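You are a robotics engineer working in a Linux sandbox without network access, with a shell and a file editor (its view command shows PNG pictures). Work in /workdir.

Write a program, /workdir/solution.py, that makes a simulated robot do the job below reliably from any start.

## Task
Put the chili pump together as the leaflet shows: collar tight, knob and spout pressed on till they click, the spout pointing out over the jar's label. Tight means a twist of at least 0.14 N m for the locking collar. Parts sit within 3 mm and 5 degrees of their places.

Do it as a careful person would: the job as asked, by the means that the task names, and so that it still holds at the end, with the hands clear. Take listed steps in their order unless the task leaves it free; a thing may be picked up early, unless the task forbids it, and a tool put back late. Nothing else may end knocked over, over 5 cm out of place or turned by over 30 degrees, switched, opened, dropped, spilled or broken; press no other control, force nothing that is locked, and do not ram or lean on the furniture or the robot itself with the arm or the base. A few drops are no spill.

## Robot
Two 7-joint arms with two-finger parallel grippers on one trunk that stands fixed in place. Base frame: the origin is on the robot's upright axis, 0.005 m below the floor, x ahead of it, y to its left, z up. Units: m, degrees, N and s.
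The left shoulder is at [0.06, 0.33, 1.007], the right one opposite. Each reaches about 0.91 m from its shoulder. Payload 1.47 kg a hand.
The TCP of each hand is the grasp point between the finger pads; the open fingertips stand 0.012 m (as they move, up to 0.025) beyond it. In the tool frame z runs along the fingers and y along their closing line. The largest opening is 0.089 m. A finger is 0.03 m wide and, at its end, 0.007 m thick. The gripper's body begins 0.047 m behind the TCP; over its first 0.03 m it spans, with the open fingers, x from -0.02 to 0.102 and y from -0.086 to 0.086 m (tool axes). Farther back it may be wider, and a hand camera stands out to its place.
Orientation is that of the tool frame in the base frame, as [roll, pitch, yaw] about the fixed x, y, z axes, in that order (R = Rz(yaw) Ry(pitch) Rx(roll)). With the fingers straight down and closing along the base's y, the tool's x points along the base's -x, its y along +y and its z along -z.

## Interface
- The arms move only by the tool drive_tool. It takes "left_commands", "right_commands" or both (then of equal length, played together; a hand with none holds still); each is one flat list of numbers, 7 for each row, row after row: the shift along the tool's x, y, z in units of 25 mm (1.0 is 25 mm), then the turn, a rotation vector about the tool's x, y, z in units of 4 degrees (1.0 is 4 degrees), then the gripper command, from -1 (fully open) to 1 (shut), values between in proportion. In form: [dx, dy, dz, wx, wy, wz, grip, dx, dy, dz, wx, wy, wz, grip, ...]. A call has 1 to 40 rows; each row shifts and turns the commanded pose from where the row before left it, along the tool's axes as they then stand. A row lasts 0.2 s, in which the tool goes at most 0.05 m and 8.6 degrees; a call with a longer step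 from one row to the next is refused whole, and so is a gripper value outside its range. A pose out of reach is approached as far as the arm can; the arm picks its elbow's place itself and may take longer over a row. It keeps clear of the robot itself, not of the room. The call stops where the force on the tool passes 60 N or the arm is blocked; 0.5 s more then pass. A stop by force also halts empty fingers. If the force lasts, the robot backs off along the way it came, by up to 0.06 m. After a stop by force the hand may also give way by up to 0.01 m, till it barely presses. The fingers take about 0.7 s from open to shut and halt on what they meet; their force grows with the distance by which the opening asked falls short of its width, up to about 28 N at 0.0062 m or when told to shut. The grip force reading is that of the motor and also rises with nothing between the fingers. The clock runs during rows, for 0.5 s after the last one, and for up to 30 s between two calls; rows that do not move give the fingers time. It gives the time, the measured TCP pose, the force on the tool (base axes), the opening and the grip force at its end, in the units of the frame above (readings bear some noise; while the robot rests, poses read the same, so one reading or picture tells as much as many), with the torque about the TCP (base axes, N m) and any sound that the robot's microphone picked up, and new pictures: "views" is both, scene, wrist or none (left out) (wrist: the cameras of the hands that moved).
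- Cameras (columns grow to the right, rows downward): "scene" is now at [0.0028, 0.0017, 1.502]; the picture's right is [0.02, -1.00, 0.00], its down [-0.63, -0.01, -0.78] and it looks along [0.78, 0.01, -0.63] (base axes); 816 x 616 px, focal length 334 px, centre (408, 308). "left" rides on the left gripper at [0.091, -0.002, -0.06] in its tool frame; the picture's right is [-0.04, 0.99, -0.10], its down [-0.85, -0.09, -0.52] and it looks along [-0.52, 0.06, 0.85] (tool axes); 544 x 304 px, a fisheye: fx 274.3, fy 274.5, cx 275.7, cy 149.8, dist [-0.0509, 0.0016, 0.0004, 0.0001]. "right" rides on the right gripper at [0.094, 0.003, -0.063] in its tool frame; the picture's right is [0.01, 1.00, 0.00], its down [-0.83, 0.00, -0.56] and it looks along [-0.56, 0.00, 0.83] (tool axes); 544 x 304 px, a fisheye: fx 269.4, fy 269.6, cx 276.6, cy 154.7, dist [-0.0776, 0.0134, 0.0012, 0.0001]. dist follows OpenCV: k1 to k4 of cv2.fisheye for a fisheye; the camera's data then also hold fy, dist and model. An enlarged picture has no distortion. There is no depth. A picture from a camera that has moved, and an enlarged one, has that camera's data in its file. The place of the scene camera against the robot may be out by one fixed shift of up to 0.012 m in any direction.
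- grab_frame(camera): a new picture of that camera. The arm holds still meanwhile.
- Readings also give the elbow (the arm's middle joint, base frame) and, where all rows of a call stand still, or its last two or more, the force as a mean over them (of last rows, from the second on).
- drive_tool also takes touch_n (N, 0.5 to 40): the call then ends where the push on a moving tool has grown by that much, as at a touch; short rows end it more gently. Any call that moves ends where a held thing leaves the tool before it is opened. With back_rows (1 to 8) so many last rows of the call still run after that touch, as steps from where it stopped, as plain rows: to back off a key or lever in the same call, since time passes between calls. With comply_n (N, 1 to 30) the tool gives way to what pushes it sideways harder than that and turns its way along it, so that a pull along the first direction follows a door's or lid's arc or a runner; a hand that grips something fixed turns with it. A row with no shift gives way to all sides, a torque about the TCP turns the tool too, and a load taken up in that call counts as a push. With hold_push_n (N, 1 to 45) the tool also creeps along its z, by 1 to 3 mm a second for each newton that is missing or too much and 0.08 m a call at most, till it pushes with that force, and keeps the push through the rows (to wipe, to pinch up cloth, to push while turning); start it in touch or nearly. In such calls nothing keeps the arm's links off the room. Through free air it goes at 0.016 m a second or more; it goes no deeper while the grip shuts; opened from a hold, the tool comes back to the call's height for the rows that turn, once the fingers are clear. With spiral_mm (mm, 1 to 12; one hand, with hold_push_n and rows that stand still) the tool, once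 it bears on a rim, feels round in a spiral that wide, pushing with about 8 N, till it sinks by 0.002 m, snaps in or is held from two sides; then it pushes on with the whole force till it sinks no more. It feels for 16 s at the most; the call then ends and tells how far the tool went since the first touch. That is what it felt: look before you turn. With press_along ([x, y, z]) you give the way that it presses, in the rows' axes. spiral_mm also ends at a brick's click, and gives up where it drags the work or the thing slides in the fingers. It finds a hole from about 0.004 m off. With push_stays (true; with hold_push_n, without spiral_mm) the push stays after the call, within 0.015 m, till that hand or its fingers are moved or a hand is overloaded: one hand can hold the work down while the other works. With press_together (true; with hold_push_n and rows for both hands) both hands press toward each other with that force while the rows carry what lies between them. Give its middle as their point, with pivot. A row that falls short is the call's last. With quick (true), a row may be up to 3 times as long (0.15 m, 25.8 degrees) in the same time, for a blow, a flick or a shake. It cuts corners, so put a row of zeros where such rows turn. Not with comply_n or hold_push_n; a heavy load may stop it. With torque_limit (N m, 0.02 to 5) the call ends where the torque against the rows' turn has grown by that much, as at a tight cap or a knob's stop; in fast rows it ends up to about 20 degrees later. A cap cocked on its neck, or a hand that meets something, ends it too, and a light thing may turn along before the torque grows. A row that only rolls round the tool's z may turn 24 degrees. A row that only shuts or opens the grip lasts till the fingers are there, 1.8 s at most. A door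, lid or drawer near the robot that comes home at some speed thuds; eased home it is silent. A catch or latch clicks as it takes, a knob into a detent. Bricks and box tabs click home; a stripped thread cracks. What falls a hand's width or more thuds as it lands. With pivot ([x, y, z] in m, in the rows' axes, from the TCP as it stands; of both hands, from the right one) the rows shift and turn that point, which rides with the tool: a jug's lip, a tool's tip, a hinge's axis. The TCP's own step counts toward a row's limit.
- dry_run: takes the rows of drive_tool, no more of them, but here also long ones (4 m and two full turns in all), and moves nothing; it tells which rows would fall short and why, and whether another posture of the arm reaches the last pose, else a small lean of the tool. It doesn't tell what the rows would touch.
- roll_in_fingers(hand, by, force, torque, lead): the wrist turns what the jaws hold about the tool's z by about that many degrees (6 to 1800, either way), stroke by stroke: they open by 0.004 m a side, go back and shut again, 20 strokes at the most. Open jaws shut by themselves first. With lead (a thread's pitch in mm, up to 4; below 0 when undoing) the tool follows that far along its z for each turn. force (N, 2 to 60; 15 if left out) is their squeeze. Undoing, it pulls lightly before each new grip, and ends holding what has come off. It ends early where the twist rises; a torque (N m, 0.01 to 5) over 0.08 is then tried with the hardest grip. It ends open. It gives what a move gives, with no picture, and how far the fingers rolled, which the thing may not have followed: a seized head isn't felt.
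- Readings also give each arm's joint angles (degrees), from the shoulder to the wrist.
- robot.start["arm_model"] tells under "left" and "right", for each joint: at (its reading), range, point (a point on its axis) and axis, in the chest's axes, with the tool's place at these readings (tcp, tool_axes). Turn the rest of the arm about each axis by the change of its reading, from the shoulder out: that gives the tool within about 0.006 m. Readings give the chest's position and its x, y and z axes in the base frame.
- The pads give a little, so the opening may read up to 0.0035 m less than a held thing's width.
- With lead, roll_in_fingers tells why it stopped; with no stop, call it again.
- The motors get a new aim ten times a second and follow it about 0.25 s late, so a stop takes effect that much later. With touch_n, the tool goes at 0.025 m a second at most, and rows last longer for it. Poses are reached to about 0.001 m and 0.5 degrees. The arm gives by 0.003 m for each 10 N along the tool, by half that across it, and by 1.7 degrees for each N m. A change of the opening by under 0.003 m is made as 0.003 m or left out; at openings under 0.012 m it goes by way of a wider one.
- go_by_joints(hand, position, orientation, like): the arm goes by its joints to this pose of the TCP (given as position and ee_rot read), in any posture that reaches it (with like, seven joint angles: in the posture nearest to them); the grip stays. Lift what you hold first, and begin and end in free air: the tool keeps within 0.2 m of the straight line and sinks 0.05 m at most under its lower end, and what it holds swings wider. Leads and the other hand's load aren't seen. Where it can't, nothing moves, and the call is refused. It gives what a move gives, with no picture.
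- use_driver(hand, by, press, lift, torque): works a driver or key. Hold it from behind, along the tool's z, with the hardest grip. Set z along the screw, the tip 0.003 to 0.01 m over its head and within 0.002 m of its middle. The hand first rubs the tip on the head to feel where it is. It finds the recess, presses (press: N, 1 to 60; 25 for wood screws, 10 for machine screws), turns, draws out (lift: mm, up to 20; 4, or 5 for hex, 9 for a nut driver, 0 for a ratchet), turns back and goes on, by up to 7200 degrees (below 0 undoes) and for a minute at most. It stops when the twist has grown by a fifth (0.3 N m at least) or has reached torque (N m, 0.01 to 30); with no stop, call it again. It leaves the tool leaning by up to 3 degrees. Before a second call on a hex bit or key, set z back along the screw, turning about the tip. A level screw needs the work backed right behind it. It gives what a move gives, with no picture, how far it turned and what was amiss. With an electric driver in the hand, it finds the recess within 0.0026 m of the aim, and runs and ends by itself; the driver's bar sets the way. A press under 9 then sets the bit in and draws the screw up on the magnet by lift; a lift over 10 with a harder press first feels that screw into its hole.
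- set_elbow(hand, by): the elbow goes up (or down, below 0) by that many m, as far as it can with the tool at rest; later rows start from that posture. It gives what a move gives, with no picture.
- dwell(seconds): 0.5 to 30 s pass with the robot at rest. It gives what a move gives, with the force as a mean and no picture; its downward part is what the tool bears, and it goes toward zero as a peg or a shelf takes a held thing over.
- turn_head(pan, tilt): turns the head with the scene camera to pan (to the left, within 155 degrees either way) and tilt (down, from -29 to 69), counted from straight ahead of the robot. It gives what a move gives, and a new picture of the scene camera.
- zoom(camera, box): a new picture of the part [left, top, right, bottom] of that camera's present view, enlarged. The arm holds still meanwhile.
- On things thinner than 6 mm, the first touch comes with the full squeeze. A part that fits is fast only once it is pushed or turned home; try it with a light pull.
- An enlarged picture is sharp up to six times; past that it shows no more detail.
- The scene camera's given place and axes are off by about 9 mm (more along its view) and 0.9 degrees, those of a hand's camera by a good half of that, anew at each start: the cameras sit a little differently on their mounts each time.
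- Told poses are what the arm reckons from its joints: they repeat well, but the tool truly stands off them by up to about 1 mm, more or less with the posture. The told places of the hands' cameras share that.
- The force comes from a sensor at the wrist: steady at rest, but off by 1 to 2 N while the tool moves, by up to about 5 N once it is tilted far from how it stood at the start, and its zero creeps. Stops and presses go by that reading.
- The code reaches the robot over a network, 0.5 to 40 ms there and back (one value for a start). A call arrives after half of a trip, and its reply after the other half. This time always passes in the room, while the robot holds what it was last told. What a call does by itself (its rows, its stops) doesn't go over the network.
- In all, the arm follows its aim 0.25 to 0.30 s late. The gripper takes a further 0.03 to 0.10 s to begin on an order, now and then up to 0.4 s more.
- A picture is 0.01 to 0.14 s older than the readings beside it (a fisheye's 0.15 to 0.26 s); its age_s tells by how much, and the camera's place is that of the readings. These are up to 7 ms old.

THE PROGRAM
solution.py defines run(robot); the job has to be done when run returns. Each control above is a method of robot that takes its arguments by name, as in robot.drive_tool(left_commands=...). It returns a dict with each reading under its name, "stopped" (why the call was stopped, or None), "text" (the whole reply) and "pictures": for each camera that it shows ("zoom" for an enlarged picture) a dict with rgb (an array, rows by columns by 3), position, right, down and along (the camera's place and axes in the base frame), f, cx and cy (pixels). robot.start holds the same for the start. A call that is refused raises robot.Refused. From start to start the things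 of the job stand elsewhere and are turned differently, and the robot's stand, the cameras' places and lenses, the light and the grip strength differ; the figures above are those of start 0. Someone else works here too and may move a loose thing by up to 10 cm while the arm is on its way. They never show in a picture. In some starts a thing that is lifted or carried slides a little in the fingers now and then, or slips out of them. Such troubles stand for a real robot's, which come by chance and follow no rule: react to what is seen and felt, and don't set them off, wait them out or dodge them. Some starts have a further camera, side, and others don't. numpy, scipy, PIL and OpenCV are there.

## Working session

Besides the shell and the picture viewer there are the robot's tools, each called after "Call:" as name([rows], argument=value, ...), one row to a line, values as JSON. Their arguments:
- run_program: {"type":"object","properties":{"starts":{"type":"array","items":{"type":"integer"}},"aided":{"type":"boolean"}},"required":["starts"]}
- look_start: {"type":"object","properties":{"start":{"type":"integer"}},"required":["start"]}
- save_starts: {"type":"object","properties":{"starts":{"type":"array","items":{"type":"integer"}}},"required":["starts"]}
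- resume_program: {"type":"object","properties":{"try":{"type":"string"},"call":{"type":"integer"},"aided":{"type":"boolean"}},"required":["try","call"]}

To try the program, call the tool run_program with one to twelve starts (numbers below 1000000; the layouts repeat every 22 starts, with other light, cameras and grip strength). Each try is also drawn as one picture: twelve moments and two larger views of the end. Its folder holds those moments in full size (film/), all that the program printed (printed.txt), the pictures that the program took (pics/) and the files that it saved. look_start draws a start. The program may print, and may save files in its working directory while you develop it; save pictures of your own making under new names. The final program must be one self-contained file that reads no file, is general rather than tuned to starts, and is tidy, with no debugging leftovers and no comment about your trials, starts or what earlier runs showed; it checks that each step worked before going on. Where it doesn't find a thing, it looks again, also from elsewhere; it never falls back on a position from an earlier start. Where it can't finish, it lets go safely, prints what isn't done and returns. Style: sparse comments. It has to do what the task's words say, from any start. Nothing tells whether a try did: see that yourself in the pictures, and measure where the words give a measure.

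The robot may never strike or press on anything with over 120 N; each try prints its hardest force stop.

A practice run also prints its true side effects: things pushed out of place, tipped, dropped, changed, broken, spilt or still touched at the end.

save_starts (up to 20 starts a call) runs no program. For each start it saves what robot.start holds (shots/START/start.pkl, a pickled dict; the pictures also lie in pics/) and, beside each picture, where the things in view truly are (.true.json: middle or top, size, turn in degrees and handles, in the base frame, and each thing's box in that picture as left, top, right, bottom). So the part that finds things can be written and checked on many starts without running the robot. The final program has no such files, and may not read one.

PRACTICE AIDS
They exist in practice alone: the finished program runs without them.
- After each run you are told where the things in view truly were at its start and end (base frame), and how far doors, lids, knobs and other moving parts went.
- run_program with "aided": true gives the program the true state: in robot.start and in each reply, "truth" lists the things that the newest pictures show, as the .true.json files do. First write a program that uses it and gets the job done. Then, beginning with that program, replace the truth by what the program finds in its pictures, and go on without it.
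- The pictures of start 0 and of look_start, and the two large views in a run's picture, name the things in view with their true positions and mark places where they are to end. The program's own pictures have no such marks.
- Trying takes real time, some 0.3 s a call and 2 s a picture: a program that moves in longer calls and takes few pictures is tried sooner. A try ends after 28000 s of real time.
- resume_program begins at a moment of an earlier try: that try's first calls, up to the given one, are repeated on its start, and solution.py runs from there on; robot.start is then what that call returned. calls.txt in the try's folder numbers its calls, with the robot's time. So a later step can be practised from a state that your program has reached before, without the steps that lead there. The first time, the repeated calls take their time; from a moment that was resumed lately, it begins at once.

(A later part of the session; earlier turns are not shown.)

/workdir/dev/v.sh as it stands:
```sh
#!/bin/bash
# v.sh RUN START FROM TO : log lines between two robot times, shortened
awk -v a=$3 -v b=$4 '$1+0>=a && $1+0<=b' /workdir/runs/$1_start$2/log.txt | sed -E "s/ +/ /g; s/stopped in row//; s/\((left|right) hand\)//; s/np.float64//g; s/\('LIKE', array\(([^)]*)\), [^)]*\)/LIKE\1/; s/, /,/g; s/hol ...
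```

```bash
cd /workdir; cat src/f_world.py src/h_rig.py; cat dev/debug.py
```

```text
# ---------------------------------------------------------------- what is where

class Trouble(Exception):
    pass


class NoWay(Trouble):
    pass


class Lost(Trouble):
    pass


def make(name, T):
    return Thing(name, SHAPES[name], T)


def inside(outline, points):
    """How far points lie inside a convex outline, seen from above."""
    return -(points[..., :2] @ outline[:, :2].T + outline[:, 2]).max(-1)


class World:
    def __init__(self):
        self.things = {}
        self.fitted = []  # the parts that sit in their places
        self.table, self.walls = None, np.array([(0, 1, -0.53), (0, -1, -0.53)])

    @property
    def level(self):
        return self.things['board'].at[2] if 'board' in self.things else 0

    @property
    def focus(self):
        """The middle of the work."""
        return np.mean([self.things[name].middle for name in ('board', 'jar') if name in self.things], axis=0)

    def set_table(self, corners):
        """Every edge of the table but the front one may have a wall along it."""
        self.table = ConvexHull(corners).equations
        self.walls = self.table[self.table[:, 2] < 0]

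    def besides(self, *names):
        return [thing for thing in self.things.values() if thing.name not in names]

    def tall(self, *names):
        return [thing for thing in self.besides(*names) if thing.middle[2] + thing.shape.radius > self.level + 0.13]

    def seat(self, name):
        return self.things['jar' if name == 'body' else 'body'].pose @ SEATS[name]

    def socket(self, name):
        return apply(self.seat(name), SOCKET * UP)

    def reseat(self):
        """The jar and the fitted parts go by where the body was seen."""
        for name in self.fitted[1:]:
            self.things[name] = make(name, self.seat(name))
        if self.fitted:
            self.things['jar'] = make('jar', self.things['body'].pose @ inv(SEATS['body']))

    def misfit(self, name):
        """How the part stands against its place: sideways, too high, tilted, turned."""
        T = inv(self.seat(name)) @ self.things[name].pose
        probe = UP * (PLATE_UNDER if name == 'body' else 0.005)
        away = apply(T, probe) - probe
        return norm(away[:2]), away[2], angle(T[:3, 2], UP), 0 if name in ROUND else heading(T[:3, 0])

    def entered(self, name):
        sideways, high, tilt, yaw = self.misfit(name)
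        if name == 'body':
            return sideways < 0.02 and -0.006 < high < 0.03 and abs(yaw) < 30
        return sideways < 0.006 and -0.006 < high < ENTRY[name] - 0.003 and tilt < 20

    def rise(self, name):
        """How far above its place a part has to be brought before it is lowered."""
        return self.misfit(name)[1] + 0.004 if self.entered(name) else ENTRY[name] + 0.016

    def clearance(self, points, things):
        flat = points.reshape(-1, 3)
        free = np.minimum(np.minimum(flat[:, 2] - self.level, inside(self.walls, flat)), 0.05)
        for thing in things:
            near = norm(flat - thing.middle) < thing.shape.radius + 0.05
            free[near] = np.minimum(free[near], thing.distance(flat[near]))
        return free.reshape(points.shape[:-1])

    def hand_clearance(self, tools, points, things):
        margin = np.clip((-points[:, 2] - 0.02) / 6, 0, 0.015)
        return (self.clearance(apply(tools, points), things) - margin).min(-1)

    def forearm_clear(self, arm, tools, things):
        elbow, wrist = arm.posture(tools)[:2]
        points = np.vstack([wrist + share * (elbow - wrist) - 0.03 * UP for share in (0, 0.15, 0.3, 0.45)])
        clear = inside(self.walls, points) > ARM_RADIUS + 0.01
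        for thing in things:
            near = norm(points - thing.middle) < thing.shape.radius + 0.055
            clear[near] &= thing.distance(points[near]) > 0.055
        return clear.reshape(4, -1).all(0)

    def ground(self, centre, radius, step):
        """A grid of spots on the table and on the board."""
        ticks = np.arange(-radius, radius, step)
        spots = np.stack(np.meshgrid(centre[0] + ticks, centre[1] + ticks, [self.level]), -1).reshape(-1, 3)
        spots = spots[inside(self.table, spots) > -0.02]
        spots[:, 2] += BOARD_TOP * (self.past_board(spots) < 0)
        return spots

    def rest_on_table(self, name):
        """A part that lies on the table or the board tells their height better than a look from afar."""
        part, board = self.things[name], self.things['board']
        points = part.point(part.shape.points)
        high = (points[:, 2] - self.level - BOARD_TOP * (self.past_board(points) < -0.004)).min()
        if abs(high) < 0.007:
            board.pose = shift(z=high) @ board.pose

    def past_board(self, spots):
        return (np.abs(apply(inv(self.things['board'].pose), spots)[:, :2]) - BOARD_HALF).max(1)

    def free_spots(self, name):
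        """Flat spots with room for a part, and how much room is to spare at each."""
        footprint = {'body': 0.06, 'spout': 0.052}.get(name, 0.024)
        spots = self.ground(self.things['board'].at, 0.5, 0.015)
        room = np.minimum(inside(self.table, spots) - 0.03, 3 * (np.abs(self.past_board(spots)) - footprint) + footprint)
        for thing, height in itertools.product(self.besides(name, 'board'), (0.01, 0.11)):
            room = np.minimum(room, thing.distance(spots + height * UP) - 0.035 * (name == 'body'))
        for radius, _, x, y in BOARD_PEGS:
            room = np.minimum(room, norm(spots - self.things['board'].point((x, y, BOARD_TOP))) - radius)
        room -= footprint
        return spots[room > 0.015], room[room > 0.015]

    def handy_spots(self, name, arms):
        """A few free spots near both arms, with a cost for being crowded or close to the table's edge."""
        spots, room = self.free_spots(name)
        distances = np.array([norm((spots - arm.shoulder)[:, :2]) for arm in arms])
        crowding = 3 * np.maximum(0.045 - room, 0) + np.maximum(0.16 - inside(self.table, spots), 0)
        wish, chosen = 0.6 * distances.max(0) + 0.4 * distances.min(0) + crowding, []
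        while len(chosen) < 8 and np.isfinite(wish).any():
            chosen.append(wish.argmin())
            wish[norm(spots - spots[chosen[-1]]) < 0.07] = np.inf
        return spots[chosen], 10 * crowding[chosen]


# ---------------------------------------------------------------- talking to the robot

def camera_pose(picture):
    left, _, right = np.linalg.svd(np.transpose([picture['right'], picture['down'], picture['along']]))
    return pose(left @ right, picture['position'])


def straight(start, goal, length=0.005, degrees=2):
    change = offset(goal, start)
    steps = int(max(norm(change[:3]) / length, np.degrees(norm(change[3:])) / degrees)) + 1
    return [nudged(start, change * k / steps) for k in range(steps + 1)]


class Rig:
    def __init__(self, robot):
        self.robot, self.state = robot, dict(robot.start)
        self.arms = [Arm(name, robot.start) for name in ('left', 'right')]
        self.named = {arm.name: arm for arm in self.arms}
        self.grips = {arm: -1.0 for arm in self.arms}
        self.lenses = {name: robot.start['pictures'][name] for name in ('scene', 'left', 'right')}
        self.mounts = {arm.name: inv(self.tool(arm)) @ camera_pose(self.lenses[arm.name]) for arm in self.arms}
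        self.corrections = {name: np.eye(4) for name in self.lenses}
        self.clicked = False

    def call(self, control, **arguments):
        try:
            reply = getattr(self.robot, control)(**arguments)
        except self.robot.Refused as refusal:
            raise Trouble(f'{control} was refused: {refusal}')
        self.state.update(reply)
        self.clicked |= bool(re.search('heard.*(click|snap)', reply['text']))
        return reply

    def reading(self, arm, what):
        return np.array(self.state[f'{arm.name}_{what}'])

    def tool(self, arm):
        return pose(Rotation.from_euler('xyz', self.reading(arm, 'ee_rot'), degrees=True).as_matrix(),
                    self.reading(arm, 'position'))

    def width(self, arm):
        return float(self.reading(arm, 'gripper_width'))

    def angles(self, arm):
        return self.reading(arm, 'joint angles')

    def pads(self, arm):
        return self.tool(arm) @ shift(z=fingertip(self.width(arm)) - 0.01)

    def gripper(self, arm):
        return gripper(round(self.width(arm) * 1000))

    def links(self, arm):
        return arm.links(self.angles(arm))

    def rows(self, arm, steps, **options):
        """Plays steps (shift, then rotation vector, in the tool's axes); tells why it stopped, if it did."""
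        rows = [[*step[:3] / 0.025, *np.degrees(step[3:]) / 4, self.grips[arm]] for step in steps]
        for first in range(0, len(rows), 40):
            commands = {f'{arm.name}_commands': np.ravel(rows[first:first + 40]).tolist()}
            stopped = self.call('drive_tool', **commands, **options)['stopped']
            if stopped:
                return stopped

    def drive(self, arm, tools, **options):
        steps = [offset(inv(a) @ b, np.eye(4)) for a, b in zip(tools, tools[1:])]
        return self.rows(arm, [*steps, np.zeros(6)], **options)

    def pass_through(self, arm, postures):
        modelled = arm.chain(np.vstack([self.angles(arm), *postures]))[2]
        for angles, tool in zip(postures, modelled[1:] @ inv(modelled[0]) @ self.tool(arm)):
            orientation = Rotation.from_matrix(tool[:3, :3]).as_euler('xyz', degrees=True)
            self.call('go_by_joints', hand=arm.name, position=tool[:3, 3].tolist(), orientation=orientation.tolist(), like=angles.tolist())

    def move(self, arm, goal):
        stopped = self.drive(arm, straight(self.tool(arm), goal, 0.012, 5))
        if stopped or norm(self.tool(arm)[:3, 3] - goal[:3, 3]) > 0.006:
            raise Trouble(stopped or 'the hand fell short')

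    def creep(self, arm, goal, force, pace=0.003):
        """Goes slowly toward the goal till something resists with that force; tells the distance left."""
        left = np.inf
        for _ in range(6):
            stopped = self.drive(arm, straight(self.tool(arm), goal, pace), touch_n=force)
            before, left = left, norm(self.tool(arm)[:3, 3] - goal[:3, 3])
            if not stopped or before - left < 0.001:
                break
        return left

    def push(self, arm, force, steps=np.zeros((6, 6)), **options):
        """Plays steps while bearing down."""
        return self.rows(arm, steps, hold_push_n=force, press_along=(-self.tool(arm)[2, :3]).tolist(), **options)

    def moment(self, arm, centre):
        """The torque on the hand about a point."""
        return self.reading(arm, 'torque') + np.cross(self.tool(arm)[:3, 3] - centre, self.reading(arm, 'force'))

    def twist(self, arm, centre, degrees, force=0, **options):
        """Turns the hand about the upright through a point; tells whether it was stopped."""
        tool, count = self.tool(arm), int(abs(degrees) / 7) + 1
        steps = [np.r_[0, 0, 0, np.radians(degrees / count) * tool[2, :3]]] * count + [np.zeros(6)] * 2
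        options['pivot'] = apply(inv(tool), centre).tolist()
        return self.push(arm, force, steps, **options) if force else self.rows(arm, steps, **options)

    def grip(self, arm, width):
        self.grips[arm] = float(np.clip(1 - 2 * width / OPEN, -1, 1))
        self.rows(arm, np.zeros((2, 6)))

    def turn_head(self, point):
        toward = point - self.lenses['scene']['position']
        reply = self.call('turn_head', pan=float(heading(toward)), tilt=float(min(angle(toward, UP) - 90, 69)))
        self.lenses['scene'] = reply['pictures']['scene']

    def camera(self, name):
        told = self.tool(self.named[name]) @ self.mounts[name] if name in self.named else camera_pose(self.lenses[name])
        return told @ self.corrections[name]

    def view(self, name, picture):
        view = View(picture, camera_pose(picture), Thing(name, None, self.corrections[name], (0.00007,) * 3 + (0.035,) * 3))
        for arm in self.arms:
            view.screens += [Thing('gripper', self.gripper(arm).screen, self.tool(arm)), self.links(arm)]
        return view

    def overview(self):
        return self.view('scene', self.call('grab_frame', camera='scene')['pictures']['scene'])

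    def zoom(self, name, point, radius):
        """An enlarged view around a point, or None if that camera does not face it."""
        lens, local = self.lenses[name], apply(inv(self.camera(name)), point)
        if local[2] < 0.02:
            return None
        size = np.array(lens['rgb'].shape[1::-1])
        half = max(radius / local[2], 50 / lens['f']) * (np.ones(2) if 'dist' in lens else size / size[1])
        flat = local[:2] / local[2] + half * np.array([(0, 0), (-1, -1), (1, -1), (1, 1), (-1, 1)])
        if 'dist' in lens:
            flat = cv2.fisheye.distortPoints(flat[None], np.eye(3), np.array(lens['dist'], float))[0]
        middle, *corners = flat * [lens['f'], lens.get('fy', lens['f'])] + [lens['cx'], lens['cy']]
        low, high = np.sort(corners, axis=0)[1:3]
        span = np.minimum(high - low, size)
        if (np.abs(middle - size / 2) > size / 2 + span / 4).any():
            return None
        low = np.clip(low, 0, size - span)
        return self.view(name, self.call('zoom', camera=name, box=np.r_[low, low + span].round(1).tolist())['pictures']['zoom'])

    def shoot(self, point, radius):
        return [view for view in (self.zoom(name, point, radius) for name in self.lenses) if view]


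# ======== dev hooks
import time as _t, pickle as _p, traceback as _tb
np.set_printoptions(precision=4, suppress=True, linewidth=170)
_D = dict(n=0, truth={}, views=[], job=None, depth=0)
def _log(*a):
    with open('log.txt', 'a') as f: print(f"{_D['job'].rig.state['time_s']:6.1f}" if _D['job'] else '', ' ' * _D['depth'], *a, file=f)
def _pz(T): return f"{T[:3,3].round(4)} lean {angle(T[:3,2],UP):.1f}@{heading(T[:3,2]):.0f} x@{heading(T[:3,0]):.1f}"
_call = Rig.call
def call(self, control, **k):
    r = _call(self, control, **k)
    for t in r.get('truth') or []: _D['truth'][t['name'].split()[-1]] = t
    if control not in ('zoom', 'grab_frame'):
        h = k.get('hand') or ('left' if 'left_commands' in k else 'right')
        extra = [l.split('; the commanded')[0].replace('the force on the tool changed by as much as was asked', 'TOUCH') for l in r['text'].split('\n') if not l.startswith(('left_', 'right_', 'chest', 'head', 'time_s', 'stops so far', 'truth', 'left joints', 'right joints'))]
        o = {a: b for a, b in k.items() if not a.endswith('commands') and a not in ('pivot', 'press_along', 'position', 'orientation', 'hand')}
        if 'like' in o: o = ('LIKE', np.round(o['like']), r[h + '_joint angles'])
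        if _D['job']:
            a = [a for a in self.arms if a.name == h][0]; c = inside(_D['job'].world.walls, a.chain(np.array([r[h + '_joint angles']]))[0]).min()
            if c < .1: extra.append(f'WALL {c:.3f}')
        _log('.', h[0], len(k.get(h + '_commands', [])) // 7, o or '', r[h + '_position'], r[h + '_ee_rot'], 'F', r[h + '_force'], 'M', r[h + '_torque'], 'w', r[h + '_gripper_width'], *extra)
    return r
Rig.call = call
def _draw(tag, views, things):
    ims = []
    for v in views:
        im = v.rgb.copy()
        for t in things:
            for p in v.trace(t, _D['job'].world.besides())[2]: cv2.circle(im, tuple(int(x) for x in np.round(p * 16)), 14, (0, 255, 0), -1, cv2.LINE_AA, 4)
        ims.append(np.pad(im, ((0, max(0, 616 - im.shape[0])), (0, 0), (0, 0)))[:616])
    _D['n'] += 1
    if ims: cv2.imwrite(f"d{_D['n']:03d}_{tag}.jpg", np.hstack(ims)[..., ::-1], [1, 80])
    return f"d{_D['n']:03d}"
_shoot = Rig.shoot
def shoot(self, *a):
    _D['views'] = _shoot(self, *a); return _D['views']
Rig.shoot = shoot
def _err(t):
    tr = _D['truth'].get(t.name)
    return '' if not tr else f"err {((t.middle - tr['centre']) * 1000).round(1)} true yaw {tr['yaw']} tilt {tr['tilt']}"
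def _wrap(cls, name, after=None, before=None):
    f = getattr(cls, name)
    def g(self, *a, **k):
        if cls is Job: _D['job'] = self if hasattr(self, 'rig') else None
        if before is not False: _log(name, before(self, *a) if before else '')
        _D['depth'] += 1; t0 = _t.process_time()
        try: r = f(self, *a, **k)
        except Trouble as e:
            if not hasattr(e, 'seen'): e.seen = 1; _log('TROUBLE in', name, e)
            raise
        finally: _D['depth'] -= 1
        if after: _log(name, '->', after(self, r, *a), f'{_t.process_time() - t0:.1f}s')
        return r
    setattr(cls, name, g)
def _dump(tag):
    j = _D['job']; w = j.world
    _p.dump(dict(things={n: t.pose for n, t in w.things.items()}, fitted=w.fitted, level=w.level, table=w.table, angles=[j.rig.reading(a,'joint angles') for a in j.rig.arms], tools=[j.rig.tool(a) for a in j.rig.arms],
                 load=j.load and (j.load.arm.name, j.load.name, j.load.grasp, j.load.width)), open(f"w{_D['n']:03d}_{tag}.pkl", 'wb')); return f"w{_D['n']:03d}"
_wrap(Eyes, 'calibrate_hand', lambda s, r, arm: (r, (offset(s.rig.corrections[arm.name], np.eye(4)) * [1000, 1000, 1000, 57.3, 57.3, 57.3]).round(2)), False)
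_wrap(Eyes, 'match_cameras', lambda s, r, *a: (r, s.world.level, (offset(s.rig.corrections['scene'], np.eye(4)) * [1000, 1000, 1000, 57.3, 57.3, 57.3]).round(2), list(s.world.things), _draw('survey', _D['views'], s.world.besides())), False)
_wrap(Eyes, 'check', lambda s, r, t, v: f"{t.name} {r:.2f} {_pz(t.pose)} {_err(t)} {_draw(t.name, _D['views'], [t])}", False)
_wrap(Eyes, 'best_guess', lambda s, r, n, v, odd, *a: f"{n} odd{odd} {a[0].round(2)} h={a[2]} {r[0]:.2f} {r[1] and _err(r[1])} {_keep(s, r, n, v, odd, a)}", False)
_wrap(Eyes, 'seek', lambda s, r, n, *a: f"{r[0]:.2f} old {r[1] and agreement(r[1], s.backdrop, s.world.besides(n)) if s.backdrop else 0}"[:14], False)
def _keep(s, r, n, v, odd, a):
    tr = _D['truth'].get(n)
    if not s.backdrop or not tr or np.abs(tr['centre'] - a[0])[:2].max() > .7 * a[1] or (a[2] is None) != (tr['centre'][2] < s.world.level + .11): return ''
    def pack(v): return dict(rgb=cv2.imencode('.jpg', v.rgb, [1, 97])[1], f=v.f, cx=v.centre[0] + .5, cy=v.centre[1] + .5, pose=v.pose, name=v.camera.name)
    _D['n'] += 1
    _p.dump(dict(views=[pack(x) for x in v], backdrop=[pack(x) for x in s.backdrop], first=s.first_seen, whites=s.whites, args=(n, odd, *a), truth=tr), open(f"k{_D['n']:03d}.pkl", 'wb')); return _dump('seek')
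_wrap(Planner, 'pick', lambda s, r, *a: (r.arm.name, round(r.cost, 2), _pz(r.tools[0]), _pz(r.tools[1])), lambda s, *a: _dump('pick'))
_wrap(Planner, 'place', lambda s, r, *a: (_pz(r[0]), r[1]), lambda s, *a: _dump('place'))
_wrap(Job, 'prepare')
_wrap(Eyes, 'gauge', lambda s, r, n: f"{r} {agreement(s.world.things[n], _D['views'], s.world.besides()):.2f} {np.round(s.world.misfit(n), 4)} {_err(s.world.things[n])} {_draw('gauge', _D['views'], [s.world.things[n]])}", False)
_wrap(Job, 'travel', None, lambda s, arm, g, *a: arm.name + ' ' + _pz(g))
_wrap(Job, 'advance', lambda s, r, n: (n, r, np.round(s.world.misfit(n), 4)), lambda s, n: n)
_wrap(Job, 'look_at_load', lambda s, r: f"{agreement(s.world.things[s.load.name], _D['views'], s.world.besides()):.2f} {_pz(s.world.things[s.load.name].pose)} {_err(s.world.things[s.load.name])} {_draw('load', _D['views'], [s.world.things[s.load.name]])}", False)
_wrap(Job, 'align', lambda s, r, *a: f"{r is not None and _pz(r)} {_draw('align', _D['views'], [s.world.things[n] for n in {s.load.name, 'body'}])}")
_wrap(Job, 'sink', lambda s, r, h: (r, round((s.rig.tool(s.load.arm) - h)[2, 3], 4)))
_wrap(Job, 'stroke', lambda s, r, *a: (r[0].name, _pz(r[1]), r[3]), False)
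for _n in ('bear', 'straddle', 'snap', 'tighten', 'press', 'let_go', 'set_down', 'peek'): _wrap(Job, _n)
_wrap(Planner, 'way_back')
_way = Planner.way
def way(self, arm, angles, start, goal, points, things, *a):
    try: return _way(self, arm, angles, start, goal, points, things, *a)
    except Trouble:
        _log('NOWAY', _dump('way')); _p.dump((arm.name, angles, start, goal, points, [t.name for t in things], a), open(f"y{_D['n']:03d}.pkl", 'wb')); raise
Planner.way = way
```

```bash
cd /workdir; dev/v.sh 044 124 185 355 200; ls runs/044_start124/*.jpg | sed -n 14,40p | xargs -n1 basename | tr '\n' ' '
```

```text
 188.3 . l 15 [0.6709,0.077,1.0652] [-179.7,-20.0,-73.4] F [0.4,-0.3,-4.0] M [0.01,0.15,0.0] w 0.0319
 189.5 . l 2 [0.671,0.0768,1.066] [-179.7,-20.1,-73.4] F [0.4,-0.2,-0.4] M [-0.01,0.07,-0.01] w 0.0375
 191.1 . l 5 [0.671,0.0768,1.0658] [-179.7,-20.0,-73.4] F [0.6,-0.3,-0.4] M [0.0,0.08,-0.01] w 0.0375
 192.4 . l 2 [0.671,0.0768,1.0658] [-179.7,-20.0,-73.4] F [0.2,-0.4,-0.4] M [0.02,0.03,0.0] w 0.0
 192.4 DROPPED body 0.175
 192.4 TROUBLE in travel the body is not in the fingers
 192.4 let_go 
 192.4 advance body
 192.4 check -> jar 0.77 [0.7539 0.1939 0.7425] lean 0.0@155 x@151.6 err [ 0.9 0.9 -2.2] true yaw 151.0 tilt 0 d016 0.1s
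 192.4 check -> body 0.12 [0.6947 0.0841 0.9218] lean 0.0@31 x@108.6 err [ 80.7 26.1 187.8] true yaw 134.0 tilt 72 d017 0.1s
 192.4 travel left [0.3402 0.33 1.1471] lean 155.0@-37 x@143.3
 201.5 . l 40 [0.389,0.2929,1.1342] [168.4,20.9,109.4] F [0.3,-0.4,-0.1] M [0.03,0.04,0.01] w 0.0
 204.9 . l 14 [0.3396,0.3302,1.1463] [-179.9,25.0,143.5] F [0.5,-0.2,0.0] M [0.03,0.07,0.01] w 0.0
 206.7 . l 2 [0.3396,0.3302,1.1463] [-179.9,25.0,143.5] F [0.2,-0.2,0.1] M [0.02,0.04,0.01] w 0.0885
 206.7 check -> body 0.09 [0.693 0.0842 0.9215] lean 5.3@-135 x@105.0 err [ 73.8 20.9 187.2] true yaw 134.0 tilt 72 d018 0.1s
 206.7 check -> body 0.10 [0.6929 0.0843 0.9215] lean 5.3@-135 x@105.0 err [ 73.6 21. 187.2] true yaw 134.0 tilt 72 d019 0.1s
 206.7 best_guess -> body odd0 [0.7 0.08 0.74] h=None 0.24 err [-90.7 -28.1 6.1] true yaw 134.0 tilt 72 w020 16.1s
 206.7 seek -> 0.00 old None 16.2s
 206.7 best_guess -> body odd1 [0.7 0.08 0.74] h=None 0.70 err [-0.8 0.1 -0.3] true yaw 134.0 tilt 72 w021 35.0s
 206.7 check -> body 0.85 [0.6689 0.1113 0.7898] lean 72.2@-136 x@133.8 err [-0.8 -0.1 -0.4] true yaw 134.0 tilt 72 d022 0.2s
 206.7 seek -> 0.85 old 0.072 35.3s
 206.7 pick w022
 206.7 pick -> (left,(2.33),[0.561 0.0101 0.8111] lean 106.8@23 x@-65.3,[0.7407 0.1727 0.9058] lean 160.0@-28 x@-28.4) 0.2s
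 255.3 . l 2 [0.3396,0.3302,1.1463] [-179.9,25.0,143.5] F [0.5,-0.1,0.1] M [0.01,0.08,0.0] w 0.0445
 255.3 travel left [ 0.5081 -0.0122 0.8284] lean 106.8@23 x@-65.3
 256.6 . l 0 LIKE[-12.,-52.,-2.,134.,18.,81.,129.] [0.3396,0.3301,1.1464] [-179.8,25.0,143.5] F [0.3,0.0,0.1] M [-0.02,0.06,0.0] w 0.0445
 257.7 . l 0 LIKE[ 2.,-53.,-9.,135.,9.,79.,138.] [0.3395,0.3304,1.1465] [-179.9,25.0,143.5] F [0.3,-0.3,0.2] M [0.02,0.06,0.01] w 0.0445
 258.7 . l 0 LIKE[ 15.,-55.,-16.,135.,1.,78.,147.] [0.3393,0.3305,1.1463] [-179.8,24.9,143.5] F [0.4,0.2,0.0] M [-0.04,0.06,-0.02] w 0.0445
 267.3 . l 40 [0.4533,0.1005,1.0781] [-168.0,-52.8,0.1] F [0.6,0.3,0.4] M [-0.05,0.11,0.0] w 0.0445
 275.3 . l 37 [0.5083,-0.013,0.828] [-106.6,-6.0,-65.4] F [0.4,0.5,0.7] M [-0.08,0.12,-0.04] w 0.0445
 275.3 check -> board 0.68 [ 0.6357 -0.0609 0.7427] lean 0.0@34 x@-98.0 err [-0.3 0.1 -2.3] true yaw -98.0 tilt 0 d023 0.1s
 275.3 check -> body 0.90 [0.6693 0.1115 0.79 ] lean 72.2@-136 x@133.9 err [-0.3 0. -0.2] true yaw 134.0 tilt 72 d024 0.1s
 277.0 . l 4 [0.5308,-0.0033,0.8211] [-107.1,-5.7,-65.2] F [0.5,0.2,0.8] M [-0.08,0.14,0.0] w 0.0445
 280.2 . l 13 {touch_n: 5} [0.561,0.0097,0.8117] [-106.9,-6.4,-65.2] F [0.5,0.4,0.3] M [-0.06,0.07,-0.01] w 0.0445
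 281.4 . l 2 [0.561,0.0098,0.8118] [-106.8,-6.4,-65.2] F [0.7,0.3,0.4] M [0.08,-0.08,-0.04] w 0.0319
 287.1 . l 26 [0.6734,0.1174,0.9265] [179.8,-19.9,-45.7] F [0.3,-0.2,-4.0] M [-0.05,0.11,0.0] w 0.0319
 287.1 look_at_load -> 0.80 [0.6911 0.1333 0.7771] lean 0.5@23 x@134.3 err [-0.2 -0.4 -1.9] true yaw 134.0 tilt 1 d025 0.2s
 287.1 place w025
 287.1 place -> ([0.7407 0.1726 0.9077] lean 159.9@-28 x@-28.6,np.True_) 0.0s
 287.1 travel left [0.7407 0.1726 1.0327] lean 159.9@-28 x@-28.6
 287.1 NOWAY w025
 287.1 TROUBLE in travel there is no clear way
 287.1 let_go 
 287.1 set_down 
 287.1 travel left [0.7192 0.374 0.9287] lean 159.9@1 x@-0.2
 287.1 NOWAY w025
 287.1 TROUBLE in travel there is no clear way
 300.8 . l 40 {touch_n: 4} [0.6735,0.1173,0.9188] [-179.6,-19.9,-46.0] F [0.2,-0.3,-3.1] M [-0.04,0.06,0.0] w 0.0319  5 : TOUCH
 301.9 . l 40 {touch_n: 4} [0.6734,0.1173,0.9186] [-179.8,-19.9,-45.8] F [-0.2,-1.0,-1.4] M [-0.05,0.08,0.04] w 0.0319  3 : TOUCH
 303.1 . l 2 [0.6731,0.1168,0.9187] [-179.8,-19.9,-45.8] F [-0.3,-2.0,0.3] M [0.03,0.04,0.02] w 0.044
 305.1 . l 7 [0.6589,0.1321,0.9755] [-179.8,-19.9,-45.8] F [0.7,-0.3,0.0] M [0.01,0.1,-0.01] w 0.0437
 305.1 advance body
 305.1 check -> jar 0.45 [0.75 0.1919 0.7437] lean 0.0@-144 x@141.3 err [-28. -36.1 -1. ] true yaw 141.0 tilt 0 d026 0.1s
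 305.1 travel left [0.3402 0.33 1.1471] lean 155.0@-37 x@143.3
 306.4 . l 0 LIKE[-15.,22.,35.,98.,-4.,46.,-27.] [0.6588,0.1318,0.976] [180.0,-19.7,-45.8] F [0.4,-0.4,0.0] M [0.03,0.06,0.01] w 0.0437
 307.5 . l 0 LIKE[ -4.,20.,22.,98.,3.,46.,-31.] [0.6591,0.1319,0.9759] [180.0,-19.8,-45.8] F [0.5,-0.3,0.1] M [0.02,0.08,0.01] w 0.0437
 316.1 . l 40 [0.3763,0.3074,1.1359] [170.8,22.8,120.2] F [0.5,-0.2,-0.1] M [0.0,0.07,0.0] w 0.0437
 318.8 . l 11 [0.3402,0.3299,1.148] [180.0,25.0,143.2] F [0.3,-0.5,0.0] M [0.04,0.05,0.03] w 0.0437
 320.2 . l 2 [0.3402,0.3298,1.1479] [180.0,25.0,143.2] F [0.3,-0.5,0.1] M [0.04,0.05,0.02] w 0.0888
 320.2 check -> jar 0.41 [0.7505 0.1926 0.7435] lean 0.0@96 x@141.4 err [-27.5 -35.4 -1.2] true yaw 141.0 tilt 0 d027 0.1s
 320.2 check -> jar 0.42 [0.7501 0.1923 0.7435] lean 0.0@159 x@141.2 err [-27.9 -35.7 -1.3] true yaw 141.0 tilt 0 d028 0.1s
 320.2 check -> jar 0.43 [0.7506 0.1926 0.7435] lean 0.0@65 x@141.5 err [-27.4 -35.4 -1.3] true yaw 141.0 tilt 0 d029 0.1s
 320.2 best_guess -> jar odd0 [0.75 0.19 0.74] h=None 0.70 err [-0.3 -0.3 -2. ] true yaw 141.0 tilt 0 w030 2.4s
 320.2 check -> jar 0.76 [0.7773 0.2274 0.7437] lean 0.0@-178 x@141.1 err [-0.7 -0.6 -1. ] true yaw 141.0 tilt 0 d031 0.1s
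 320.2 seek -> 0.75 old 0.236 2.7s
 320.2 peek 
 320.2 travel left [0.643 0.1159 1.0805] lean 160.0@-8 x@-98.1
 332.4 . l 40 [0.5739,0.1654,1.0957] [-170.6,-18.2,-44.1] F [0.4,-0.1,0.4] M [-0.01,0.08,0.01] w 0.0888
 336.8 . l 19 [0.6435,0.1168,1.0803] [-160.1,0.0,-97.9] F [0.3,-0.1,0.1] M [-0.01,0.05,0.01] w 0.0888
 336.8 peek 
 336.8 travel left [0.7098 0.3677 1.0915] lean 160.0@-8 x@81.9
 345.5 . l 40 [0.7096,0.3673,1.0913] [159.8,-0.2,82.0] F [0.3,-0.2,0.1] M [0.01,0.04,0.02] w 0.0888
 346.5 . l 2 [0.7095,0.367,1.0913] [159.8,-0.3,81.9] F [0.4,-0.2,0.2] M [0.02,0.07,0.02] w 0.0888
 346.5 peek 
 346.5 travel left [0.6835 0.2245 1.1174] lean 140.0@-8 x@-8.1
 352.6 . l 27 [0.6841,0.2244,1.1177] [179.7,-39.7,-7.8] F [0.5,0.1,0.1] M [-0.03,0.07,0.0] w 0.0888
 352.6 TROUBLE in advance the label was not seen
 352.6 let_go 
 352.6 advance body
 352.6 travel left [0.3402 0.33 1.1471] lean 155.0@-37 x@143.3
d014_body.jpg d015_load.jpg d016_jar.jpg d017_body.jpg d018_body.jpg d019_body.jpg d022_body.jpg d023_board.jpg d024_body.jpg d025_load.jpg d026_jar.jpg d027_jar.jpg d028_jar.jpg d029_jar.jpg d031_jar.jpg d033_jar.jpg d035_jar.jpg d037_jar.jpg d039_jar.jpg d041_jar.jpg d043_jar.jpg d045_jar.jpg d047_jar.jpg d049_jar.jpg d051_jar.jpg d053_jar.jpg d055_jar.jpg 
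```

```bash
cd /workdir; cat src/g_plan.py
```

```text
# ---------------------------------------------------------------- choosing grasps and ways

SPARE = 0.012  # the fingers open this much wider than a part
STANDOFF, LIFT = 0.06, 0.035


class Grasps:
    """Tool poses in a part's frame, with the width that each grips and a cost."""

    def __init__(self, rows):
        self.poses, self.widths, self.costs = (np.array(column) for column in zip(*rows))

    def __getitem__(self, kept):
        return Grasps(zip(self.poses[kept], self.widths[kept], self.costs[kept]))

    def cheapest(self, cost, count):
        """So many of the cheapest grasps for each direction of the hand."""
        directions = np.unique(self.poses[:, :3, :3].round(3) + 0, axis=0, return_inverse=True)[1].ravel()
        order = np.argsort(cost)[:max(1, np.isfinite(cost).sum())]
        return self[np.concatenate([order[directions[order] == k][:count] for k in np.unique(directions)])]

    def free(self):
        return Grasps(zip(self.poses, self.widths, 0 * self.costs))


def pinches(handle, width, half_length, depths, azimuths, extra=lambda azimuth: 0):
    """The ways to pinch a cylinder that lies along the handle's z."""
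    line = np.outer(np.linspace(-half_length, half_length, 15), UP)
    for tilt, aside, depth in itertools.product(range(-140, 141, 10), (-0.008, -0.004, 0, 0.004, 0.008), depths):
        pad = turn('y', tilt) @ DOWN @ shift(aside, 0, depth)
        x, _, z = apply(inv(pad), line).T
        covered = np.mean((np.abs(x) < 0.0135) & (z < -0.001) & (z > -0.04))
        cost = 3 * (1 - covered) ** 2 + 15 * abs(aside) + 0.3 * (1 - depth / max(depths))
        for azimuth in azimuths:
            yield handle @ turn('z', azimuth) @ pad @ shift(z=-fingertip(width)), width, cost + extra(azimuth)


def opened(width):
    return gripper(round((width + SPARE) * 1000))


@functools.lru_cache(None)
def grasps_of(name):
    shallow = (0.003, 0.0055, 0.008)
    if name == 'body':  # it swings in the fingers unless they close along its long side
        rows = pinches(shift(0, BARREL_Y, 0.143), 0.032, 0.019, (0.012, 0.02), range(0, 360, 20),
                       lambda azimuth: 7 * abs(np.sin(np.radians(azimuth))))
    elif name == 'spout':
        tube = pose(rotation(swing(UP, SPOUT_PATH[6] - SPOUT_PATH[5])), SPOUT_PATH[5:7].mean(0))
        rows = [*pinches(shift(z=0.012), 0.022, 0.008, (0.001, *shallow), np.add.outer((0, 180), (-30, -15, 0, 15, 30, 90)).ravel()),
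                *pinches(tube, 0.010, 0.012, (0.003,), (-9, 9, 171, 189), lambda azimuth: 3)]
    else:
        height, width, half_length, depths = {'plunger': (0.088, 0.008, 0.012, (0.004, 0.008, 0.014)),
                                              'collar': (0.011, 0.044, 0.008, shallow),
                                              'knob': (0.011, 0.036, 0.007, shallow)}[name]
        rows = pinches(shift(z=height), width, half_length, depths, [0])
    return Grasps([row for row in rows if SHAPES[name].distance(apply(row[0], opened(row[1]).points)).min() > 0.003])


def twins(name, T):
    """The poses that look the same as this one."""
    if name not in ROUND:
        return T[None]
    start = heading(T[2]) if abs(T[2, 2]) < 0.9 else 0
    return T @ spins(start + np.arange(0, 360, 15))


class Options:
    """Tool poses and costs: a row for each pose of a part, a column for each grasp. The costs are hopeful till checked."""

    def __init__(self, tools, cost, widths):
        self.tools, self.cost, self.widths = tools, cost, widths
        self.checked = np.zeros(cost.shape, bool)

    def joined(self, other):
        return Options(np.vstack([self.tools, other.tools]), np.vstack([self.cost, other.cost]), self.widths)


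class Choice:
    def __init__(self, cost=np.inf, arm=None, tools=(), width=None, slack=0):
        self.cost, self.arm, self.tools, self.width, self.slack = cost, arm, tools, width, slack


def best_of(choices, complaint):
    best = min(choices, key=lambda choice: choice.cost)
    if not best.arm:
        raise Trouble(complaint)
    return best


class Planner:
    def __init__(self, world, arms):
        self.world, self.arms, self.chance = world, arms, np.random.default_rng(0)
        self.tried = []  # tool poses already used on this part: a second try is better made another way

    def options(self, arm, name, poses, grasps, rise=LIFT, extra=0, slack=0):
        """Grasps of a part in several poses, with room to rise from there. Slack uses up the margins."""
        tools = poses[:, None] @ grasps.poses
        cost = np.where(tools[..., 2, 2] < -0.25 + 0.15 * slack, grasps.costs + np.reshape(extra, (-1, 1)), np.inf)
        for move, ease, weight in ((lambda T: T, 0, 0.6), (lambda T: shift(z=rise) @ T, 0.2, 0.4), (backed, 0.4, 0.01)):
            left = np.isfinite(cost)
            cost[left] += weight * arm.strain(move(tools[left]), ease + 0.5 * slack)
        for ends in (tools[left], backed(tools[left])):
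            cost[left] += np.where(self.world.forearm_clear(arm, ends, self.world.tall(name)), 0, np.inf)
        for tool in self.tried:
            cost[left] += (norm(tools[left][:, :3] - tool[:3]).max(1) < 0.35) * (norm(tools[left][:, :3, 3] - tool[:3, 3]) < 0.015)
        for width in np.unique(grasps.widths):
            left = np.isfinite(cost) & (grasps.widths == width)
            free = self.world.hand_clearance(closing(tools[left], width), opened(width).corners, self.world.besides(name))
            cost[left] += np.where(free > 0.001 - 0.004 * slack, np.maximum(1 - free / 0.004, 0) ** 2, np.inf)
        return Options(tools, cost, grasps.widths)

    def tightness(self, name, tool, width, slack=0):
        """A cost for how close the opened hand comes to things on its way in."""
        way = np.array([backed(tool, distance) for distance in (0, 0.012, 0.03, STANDOFF)])
        free = self.world.hand_clearance(way, opened(width).points, self.world.besides(name))
        if free.min() < 0.001 - 0.004 * slack:
            return np.inf
        return 1.5 * max(1 - free[1:].min() / 0.01, 0) ** 2 + 2 * max(1 - free[0] / 0.0025, 0)

    def choose(self, arm, name, *stages, slack=0):
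        """The grasp that is cheapest over all the stages, with its tool pose in each. Only the leaders are checked."""
        for _ in range(300):
            totals = sum(stage.cost.min(0) for stage in stages)
            leaders = [column for column in np.argsort(totals)[:6] if np.isfinite(totals[column])]
            cells = [(stage, (stage.cost[:, column].argmin(), column)) for column in leaders for stage in stages]
            if not leaders:
                break
            if all(stage.checked[cell] for stage, cell in cells[:len(stages)]):
                tools = [stage.tools[cell] for stage, cell in cells[:len(stages)]]
                return Choice(totals[leaders[0]], arm, tools, stages[0].widths[leaders[0]], slack)
            for stage, cell in cells:
                if not stage.checked[cell]:
                    stage.cost[cell] += self.tightness(name, stage.tools[cell], stage.widths[cell[1]], slack)
                    stage.checked[cell] = True
        return Choice()

    def at_pump(self, arm, name, grasps, slack=0):
        return self.options(arm, name, twins(name, self.world.seat(name)), grasps, self.world.rise(name), 0, slack)

    def settled(self, name, options):
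        """The options' costs, after a check of them all."""
        for width in np.unique(options.widths):
            left = np.isfinite(options.cost) & (options.widths == width)
            free = [self.world.hand_clearance(some, opened(width).points, self.world.besides(name))
                    for some in np.array_split(options.tools[left], 1 + left.sum() // 300)]
            options.cost[left] += np.where(np.concatenate(free) > 0.0015, 0, np.inf)
        return options.cost

    def stopovers(self, name):
        """Poses in which the part may be let go on the table, and what it costs to bring it from there to the pump."""
        shape, grasps = SHAPES[name], grasps_of(name)
        spots, crowding = self.world.handy_spots(name, self.arms)
        places = np.array([shift(*spot) @ spins(range(0, 360, 15)) for spot in spots])
        if name == 'spout':  # stood on its tube a little past upright, it tips over to its other side
            stands = {side * 99: {side * 99: 0, side * 160: 2, side * 169: 3} for side in (1, -1)}
        elif name in ROUND and self.world.things[name].pose[2, 2] < 0.7:
            stands = {a: {a + tip: abs(a) / 30 + abs(tip) / 5 for tip in (0, -9, 9)} for a in (0, 90, -90)}
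        else:
            stands = {0: {0: 0}}
        stances = np.array([resting(shape, turn('y', a)) for a in stands])
        low = np.array([apply(stances @ closing(grasp, width), opened(width).corners)[..., 2].min(1).max()
                        for grasp, width in zip(grasps.poses, grasps.widths)])
        useless = np.isinf(np.min([self.at_pump(arm, name, grasps).cost for arm in self.arms], axis=(0, 1)))
        grasps = grasps.cheapest(np.where(low > 0.002, grasps.costs + useless, np.inf), 2)
        poses = (places @ stances[:, None, None]).reshape(-1, 4, 4)
        looks = poses[:, :3, 2 * (name in ROUND):].reshape(len(poses), -1)
        alike = norm(looks[:, None] - looks) < 0.002
        releases = [(k, resting(shape, turn('y', a)), extra) for k, stand in enumerate(stands.values()) for a, extra in stand.items()]
        stops = shift(z=0.003) @ np.array([places @ T for _, T, _ in releases]).reshape(-1, 4, 4)
        picks = [self.settled(name, self.options(arm, name, poses, grasps)) for arm in self.arms]
        drops = [self.options(arm, name, stops, grasps.free()).cost for arm in self.arms]
        ends = [self.settled(name, self.at_pump(arm, name, grasps.free())).min(0) for arm in self.arms]
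        for _ in range(4):
            onward = np.min([pick + end for pick, end in zip(picks, ends)], axis=(0, 2))
            onward = np.where(alike, onward, np.inf).min(1).reshape(len(stands), *places.shape[:2])
            onward = np.minimum(onward + 2, (onward + np.roll(onward, 1, -1) + np.roll(onward, -1, -1)) / 3)
            costs = np.ravel([onward[k] + 1.5 + extra + (1 + extra) * crowding[:, None] for k, _, extra in releases])
            ends = [np.minimum(end, (drop + costs[:, None]).min(0)) for end, drop in zip(ends, drops)]
        return stops[np.isfinite(costs)], costs[np.isfinite(costs)]

    def route(self, name, holds, picks, slack=0):
        """The best way to the pump with one of these grasps or, if that is awkward, to a stopover."""
        ends = {arm: self.at_pump(arm, name, grasps, slack) for arm, grasps in holds.items()}
        choices = [self.choose(arm, name, *picks[arm], ends[arm], slack=slack) for arm in holds]
        if min(choice.cost for choice in choices) > (9 if name == 'spout' else 4) + 4 * slack:
            poses, costs = self.stopovers(name)
            for arm, grasps in holds.items():
                stops = ends[arm].joined(self.options(arm, name, poses, grasps, LIFT, costs, slack))
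                choices.append(self.choose(arm, name, *picks[arm], stops, slack=slack))
        return min(choices, key=lambda choice: choice.cost)

    def pick(self, name, slack=0):
        """How to take a part so that it can be brought on its way; if need be, with less margin."""
        self.world.rest_on_table(name)
        part, grasps, holds, picks = self.world.things[name], grasps_of(name), {}, {}
        for arm in self.arms:
            cost = self.options(arm, name, twins(name, part.pose), grasps, slack=slack).cost.min(0)
            if name == 'body':
                cost += arm.strain(lifted(part) @ grasps.poses, slack)
            kept = grasps.cheapest(cost, 8)
            holds[arm], picks[arm] = kept.free(), [self.options(arm, name, twins(name, part.pose), kept, slack=slack)]
        choice = self.route(name, holds, picks, slack)
        return self.pick(name, slack + 0.5) if not choice.arm and slack < 1 else best_of([choice], f'no hand can take the {name}')

    def place(self, load):
        """The tool pose at which to set the held part down, and whether that is on the pump."""
        grasp = turn('z', -90 - heading(load.grasp[:3, 1])) @ load.grasp if load.name in ROUND else load.grasp
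        choice = self.route(load.name, {load.arm: Grasps([(grasp, load.width, 0)])}, {load.arm: []}, 1)
        tool, = best_of([choice], f'the {load.name} cannot be brought to the pump').tools
        return tool, norm((tool @ inv(load.grasp) - self.world.seat(load.name))[:3, 3]) < 0.001

    def lay_aside(self, load):
        """The tool pose at which to lay the held part on a free spot nearby."""
        spots, _ = self.world.free_spots(load.name)
        spots = spots[np.argsort(norm(spots - self.world.things[load.name].at))[:60:6]]
        poses = np.array([shift(*spot) @ resting(SHAPES[load.name], spin @ tilt)
                          for spot in spots for tilt in rests(load.name) for spin in spins(range(0, 360, 20))])
        options = self.options(load.arm, load.name, poses, Grasps([(load.grasp, load.width, 0)]), slack=1)
        return best_of([self.choose(load.arm, load.name, options, slack=1)], f'there is no room for the {load.name}').tools[0]

    def elbow_room(self, arm, angles, tools):
        """Postures to pass through first, so that the arm then follows the tools within its ranges and clear of the walls."""
        track = [arm.swings(angles).reshape(-1, 7)]
        for tool in tools[::2]:
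            track.append(arm.follow(track[-1], tool))
        spines = arm.chain(np.vstack(track))[0].reshape(len(track), -1, 2, 6, 3)
        track = np.reshape(track, (len(track), -1, 2, 7))
        rooms, leeways = inside(self.world.walls, spines).min(-1) - ARM_RADIUS, arm.leeway(track)
        fine = (rooms > min(rooms[0, 0, 0] - 0.003, 0)) & (leeways > min(leeways[0, 0, 0] - 0.5, 1))
        possible = np.logical_and.accumulate(fine[0] & (leeways[0] >= min(leeways[0, 0, 0], 7))) & fine.all(0)
        possible &= np.abs(np.diff(track, axis=0)).max((0, 3)) < 15  # no whirl through a singular posture
        excesses = [norm(spines[-1, :, :, 2] - arm.posture(tools[-1])[0]) / 0.14, np.abs(track[-1, :, :, 2]) / 60, (15 - leeways[-1]) / 6]
        cost = (0.3 * np.arange(len(possible))[:, None] + (np.maximum(excesses, 0) ** 2).sum(0)
                + (np.maximum(0.05 - rooms, 0) ** 2).mean(0) / 0.02 ** 2)
        steps, side = np.unravel_index(np.where(possible, cost, np.inf).argmin(), cost.shape)
        return track[0, 1:steps + 1, side] if possible.any() else None

    def routes(self, arm, a, b, laden):
        """Key coordinates from a to b, the best first. A load is carried low; an empty hand keeps well over things."""
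        low, span = min(a[2], b[2]), norm((b - a)[:2])
        wanted = 0.04 if laden else max(min(max(a[2], b[2]), self.world.level + 0.3) - low, 0)
        share, spin, found = abs((b[2] > a[2]) - min(0.15 / (span + 1e-6), 0.5)), wrap(b[6] - a[6]), []
        for lap, lift, hop, pull, lean, sag in itertools.product((0, 1), (wanted, 0, 0.08, 0.13, 0.2, 0.28), (0, 0.035, 0.09),
                                                                 (0, 0.06, 0.13, 0.22), (1, 0), {False, laden}):
            keys = np.array([a, a, b, b])
            keys[2:, 6] = a[6] + spin - 360 * lap * np.sign(spin)
            outward = keys[1:3, :2] - arm.shoulder[:2]
            keys[1:3, :2] -= pull * unit(outward) * (norm(outward)[:, None] > 0.4)
            keys[1:3, 2] = np.maximum(keys[1:3, 2] + hop, low + lift)
            keys[1:3, 3:6] *= lean
            keys = np.insert(keys, 2, keys[1] + share * (keys[2] - keys[1]), 0)
            keys[2, 2] = keys[1:4, 2].min() if sag else keys[2, 2]
            height = (keys[2, 2] if laden else keys[1:4, 2].min()) - low
            detour = (2 + 4 * laden) * pull + 0.36 * lap + 0.2 * (1 - lean) + 1.2 * abs(height - wanted)
            found.append((norm(np.diff(keys[:, :3], axis=0)).sum() + detour, keys))
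        return [keys for _, keys in sorted(found, key=lambda route: route[0])]

    def way(self, arm, angles, start, goal, points, things, upright, laden):
        """Postures to begin with, and tool poses from start to goal that keep the points, which ride with the tool, clear."""
        world = self.world
        ends = world.hand_clearance(np.array([start, goal]), points, things) - 0.003
        routes = self.routes(arm, coordinates(start, upright), coordinates(goal, upright), laden)
        for care, keys in itertools.product((1, 0.4), routes):
            tools = traced(keys, upright)
            fine = np.isfinite(arm.strain(tools, 1)) & world.forearm_clear(arm, tools, things)
            first = fine.argmax()
            if first < 30 / care and fine[first:].all() and arm.posture(tools[first])[5] * arm.roll_sign * angles[6] > -120 ** 2:
                some = tools[::3]
                wanted = np.min([end + 0.15 * care * norm(some[:, :3, 3] - T[:3, 3]) for end, T in zip(ends, (start, goal))], 0)
                if all((world.hand_clearance(some[k::4], points, things) > np.minimum(wanted[k::4], 0.022 * care)).all() for k in range(4)):
                    postures = self.elbow_room(arm, angles, tools)
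                    if postures is not None:
                        return postures, tools
        raise NoWay('there is no clear way')

    def way_back(self, arm, angles, home, points, things):
        """Postures that lead a cornered arm, by its joints, back to where it rested."""
        world = self.world
        shares = np.linspace(0, 1, 3 * int(np.abs(home - angles).max() / 15) + 7)[:, None]
        for spread in np.linspace(0, 45, 400):
            track = angles + shares * (home - angles) + np.sin(np.pi * shares) * self.chance.normal(0, spread, 7)
            spines, _, tools = arm.chain(track)
            rooms = np.c_[world.hand_clearance(tools, points, things), inside(world.walls, spines).min(1) - ARM_RADIUS,
                          world.clearance(spines[:, 2:] - 0.05 * UP, things).min(1), arm.leeway(track) / 200, arm.room(tools),
                          np.c_[spines[:, 4:, 0], tools[:, 0, 3]].min(1) - arm.shoulder[0] - 0.08]
            if (rooms > np.minimum(rooms[[0, -1]].min(0) - 0.002, 0.03)).all():
                return track[3::3]
        raise NoWay('there is no way back')


def backed(tools, distance=STANDOFF):
    return tools @ shift(z=-distance)


def closing(tools, width):
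    """Where the opened hand would reach as far as the fingertips do once they are closed on the part."""
    return tools @ shift(z=fingertip(width) - fingertip(width + SPARE))


def lifted(part):
    """The part's pose when just picked up. The body is also stood upright, about its lowest point."""
    if part.name != 'body':
        return shift(z=LIFT) @ part.pose
    points = part.point(part.shape.points)
    low = points[points[:, 2] < points[:, 2].min() + 0.004].mean(0)
    T = shift(*low) @ pose(rotation(swing(part.pose[:3, 2], UP))) @ shift(*-low) @ part.pose
    return shift(z=LIFT + points[:, 2].min() - apply(T, part.shape.points)[:, 2].min()) @ T


def coordinates(tool, upright):
    """Place, lean and spin of a tool pose; upright is the tool's turn when there is neither lean nor spin."""
    R = tool[:3, :3] @ upright[:3, :3].T
    lean = swing(UP, R[:, 2])
    return np.r_[tool[:3, 3], lean, heading(rotation(-lean) @ R[:, 0])]


def traced(keys, upright):
    """Tool poses along the key coordinates, about 5 mm or 1.5 degrees apart."""
    rows = [keys[0]]
    for a, b in zip(keys, keys[1:]):
        change = b - a
        steps = max(norm(change[:3]) / 0.005, (np.degrees(norm(change[3:6])) + abs(change[6])) / 1.5)
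        rows += list(np.linspace(a, b, int(np.ceil(steps)) + 1)[1:])
    rows = np.array(rows)
    tools = spins(rows[:, 6]) @ upright
    tools[:, :3, :3], tools[:, :3, 3] = rotation(rows[:, 3:6]) @ tools[:, :3, :3], rows[:, :3]
    return tools
```

```bash
cd /workdir; ls runs/044_start124/pics | wc -l; grep -nE "zoom|drive" runs/044_start124/calls.txt | awk '/ 3[2-5][0-9]\./' | cut -c1-140 | head -60
```

```text
954
212:212 320.2 s drive_tool
213:213 320.2 s zoom
214:214 320.2 s zoom
215:215 320.3 s zoom
216:216 320.4 s zoom
217:217 320.4 s zoom
218:218 320.4 s zoom
219:219 320.6 s zoom
220:220 320.6 s zoom
221:221 320.7 s zoom
222:222 320.8 s zoom
223:223 320.8 s zoom
224:224 320.9 s zoom
225:225 323.3 s zoom
226:226 323.4 s zoom
227:227 323.4 s zoom
228:228 323.6 s zoom
229:229 323.6 s zoom
230:230 323.6 s zoom
231:231 332.4 s drive_tool
232:232 336.8 s drive_tool
233:233 336.8 s zoom
234:234 336.8 s zoom
235:235 336.8 s zoom
236:236 345.5 s drive_tool
237:237 346.5 s drive_tool
238:238 346.5 s zoom
239:239 346.5 s zoom
240:240 346.5 s zoom
241:241 352.6 s drive_tool
```

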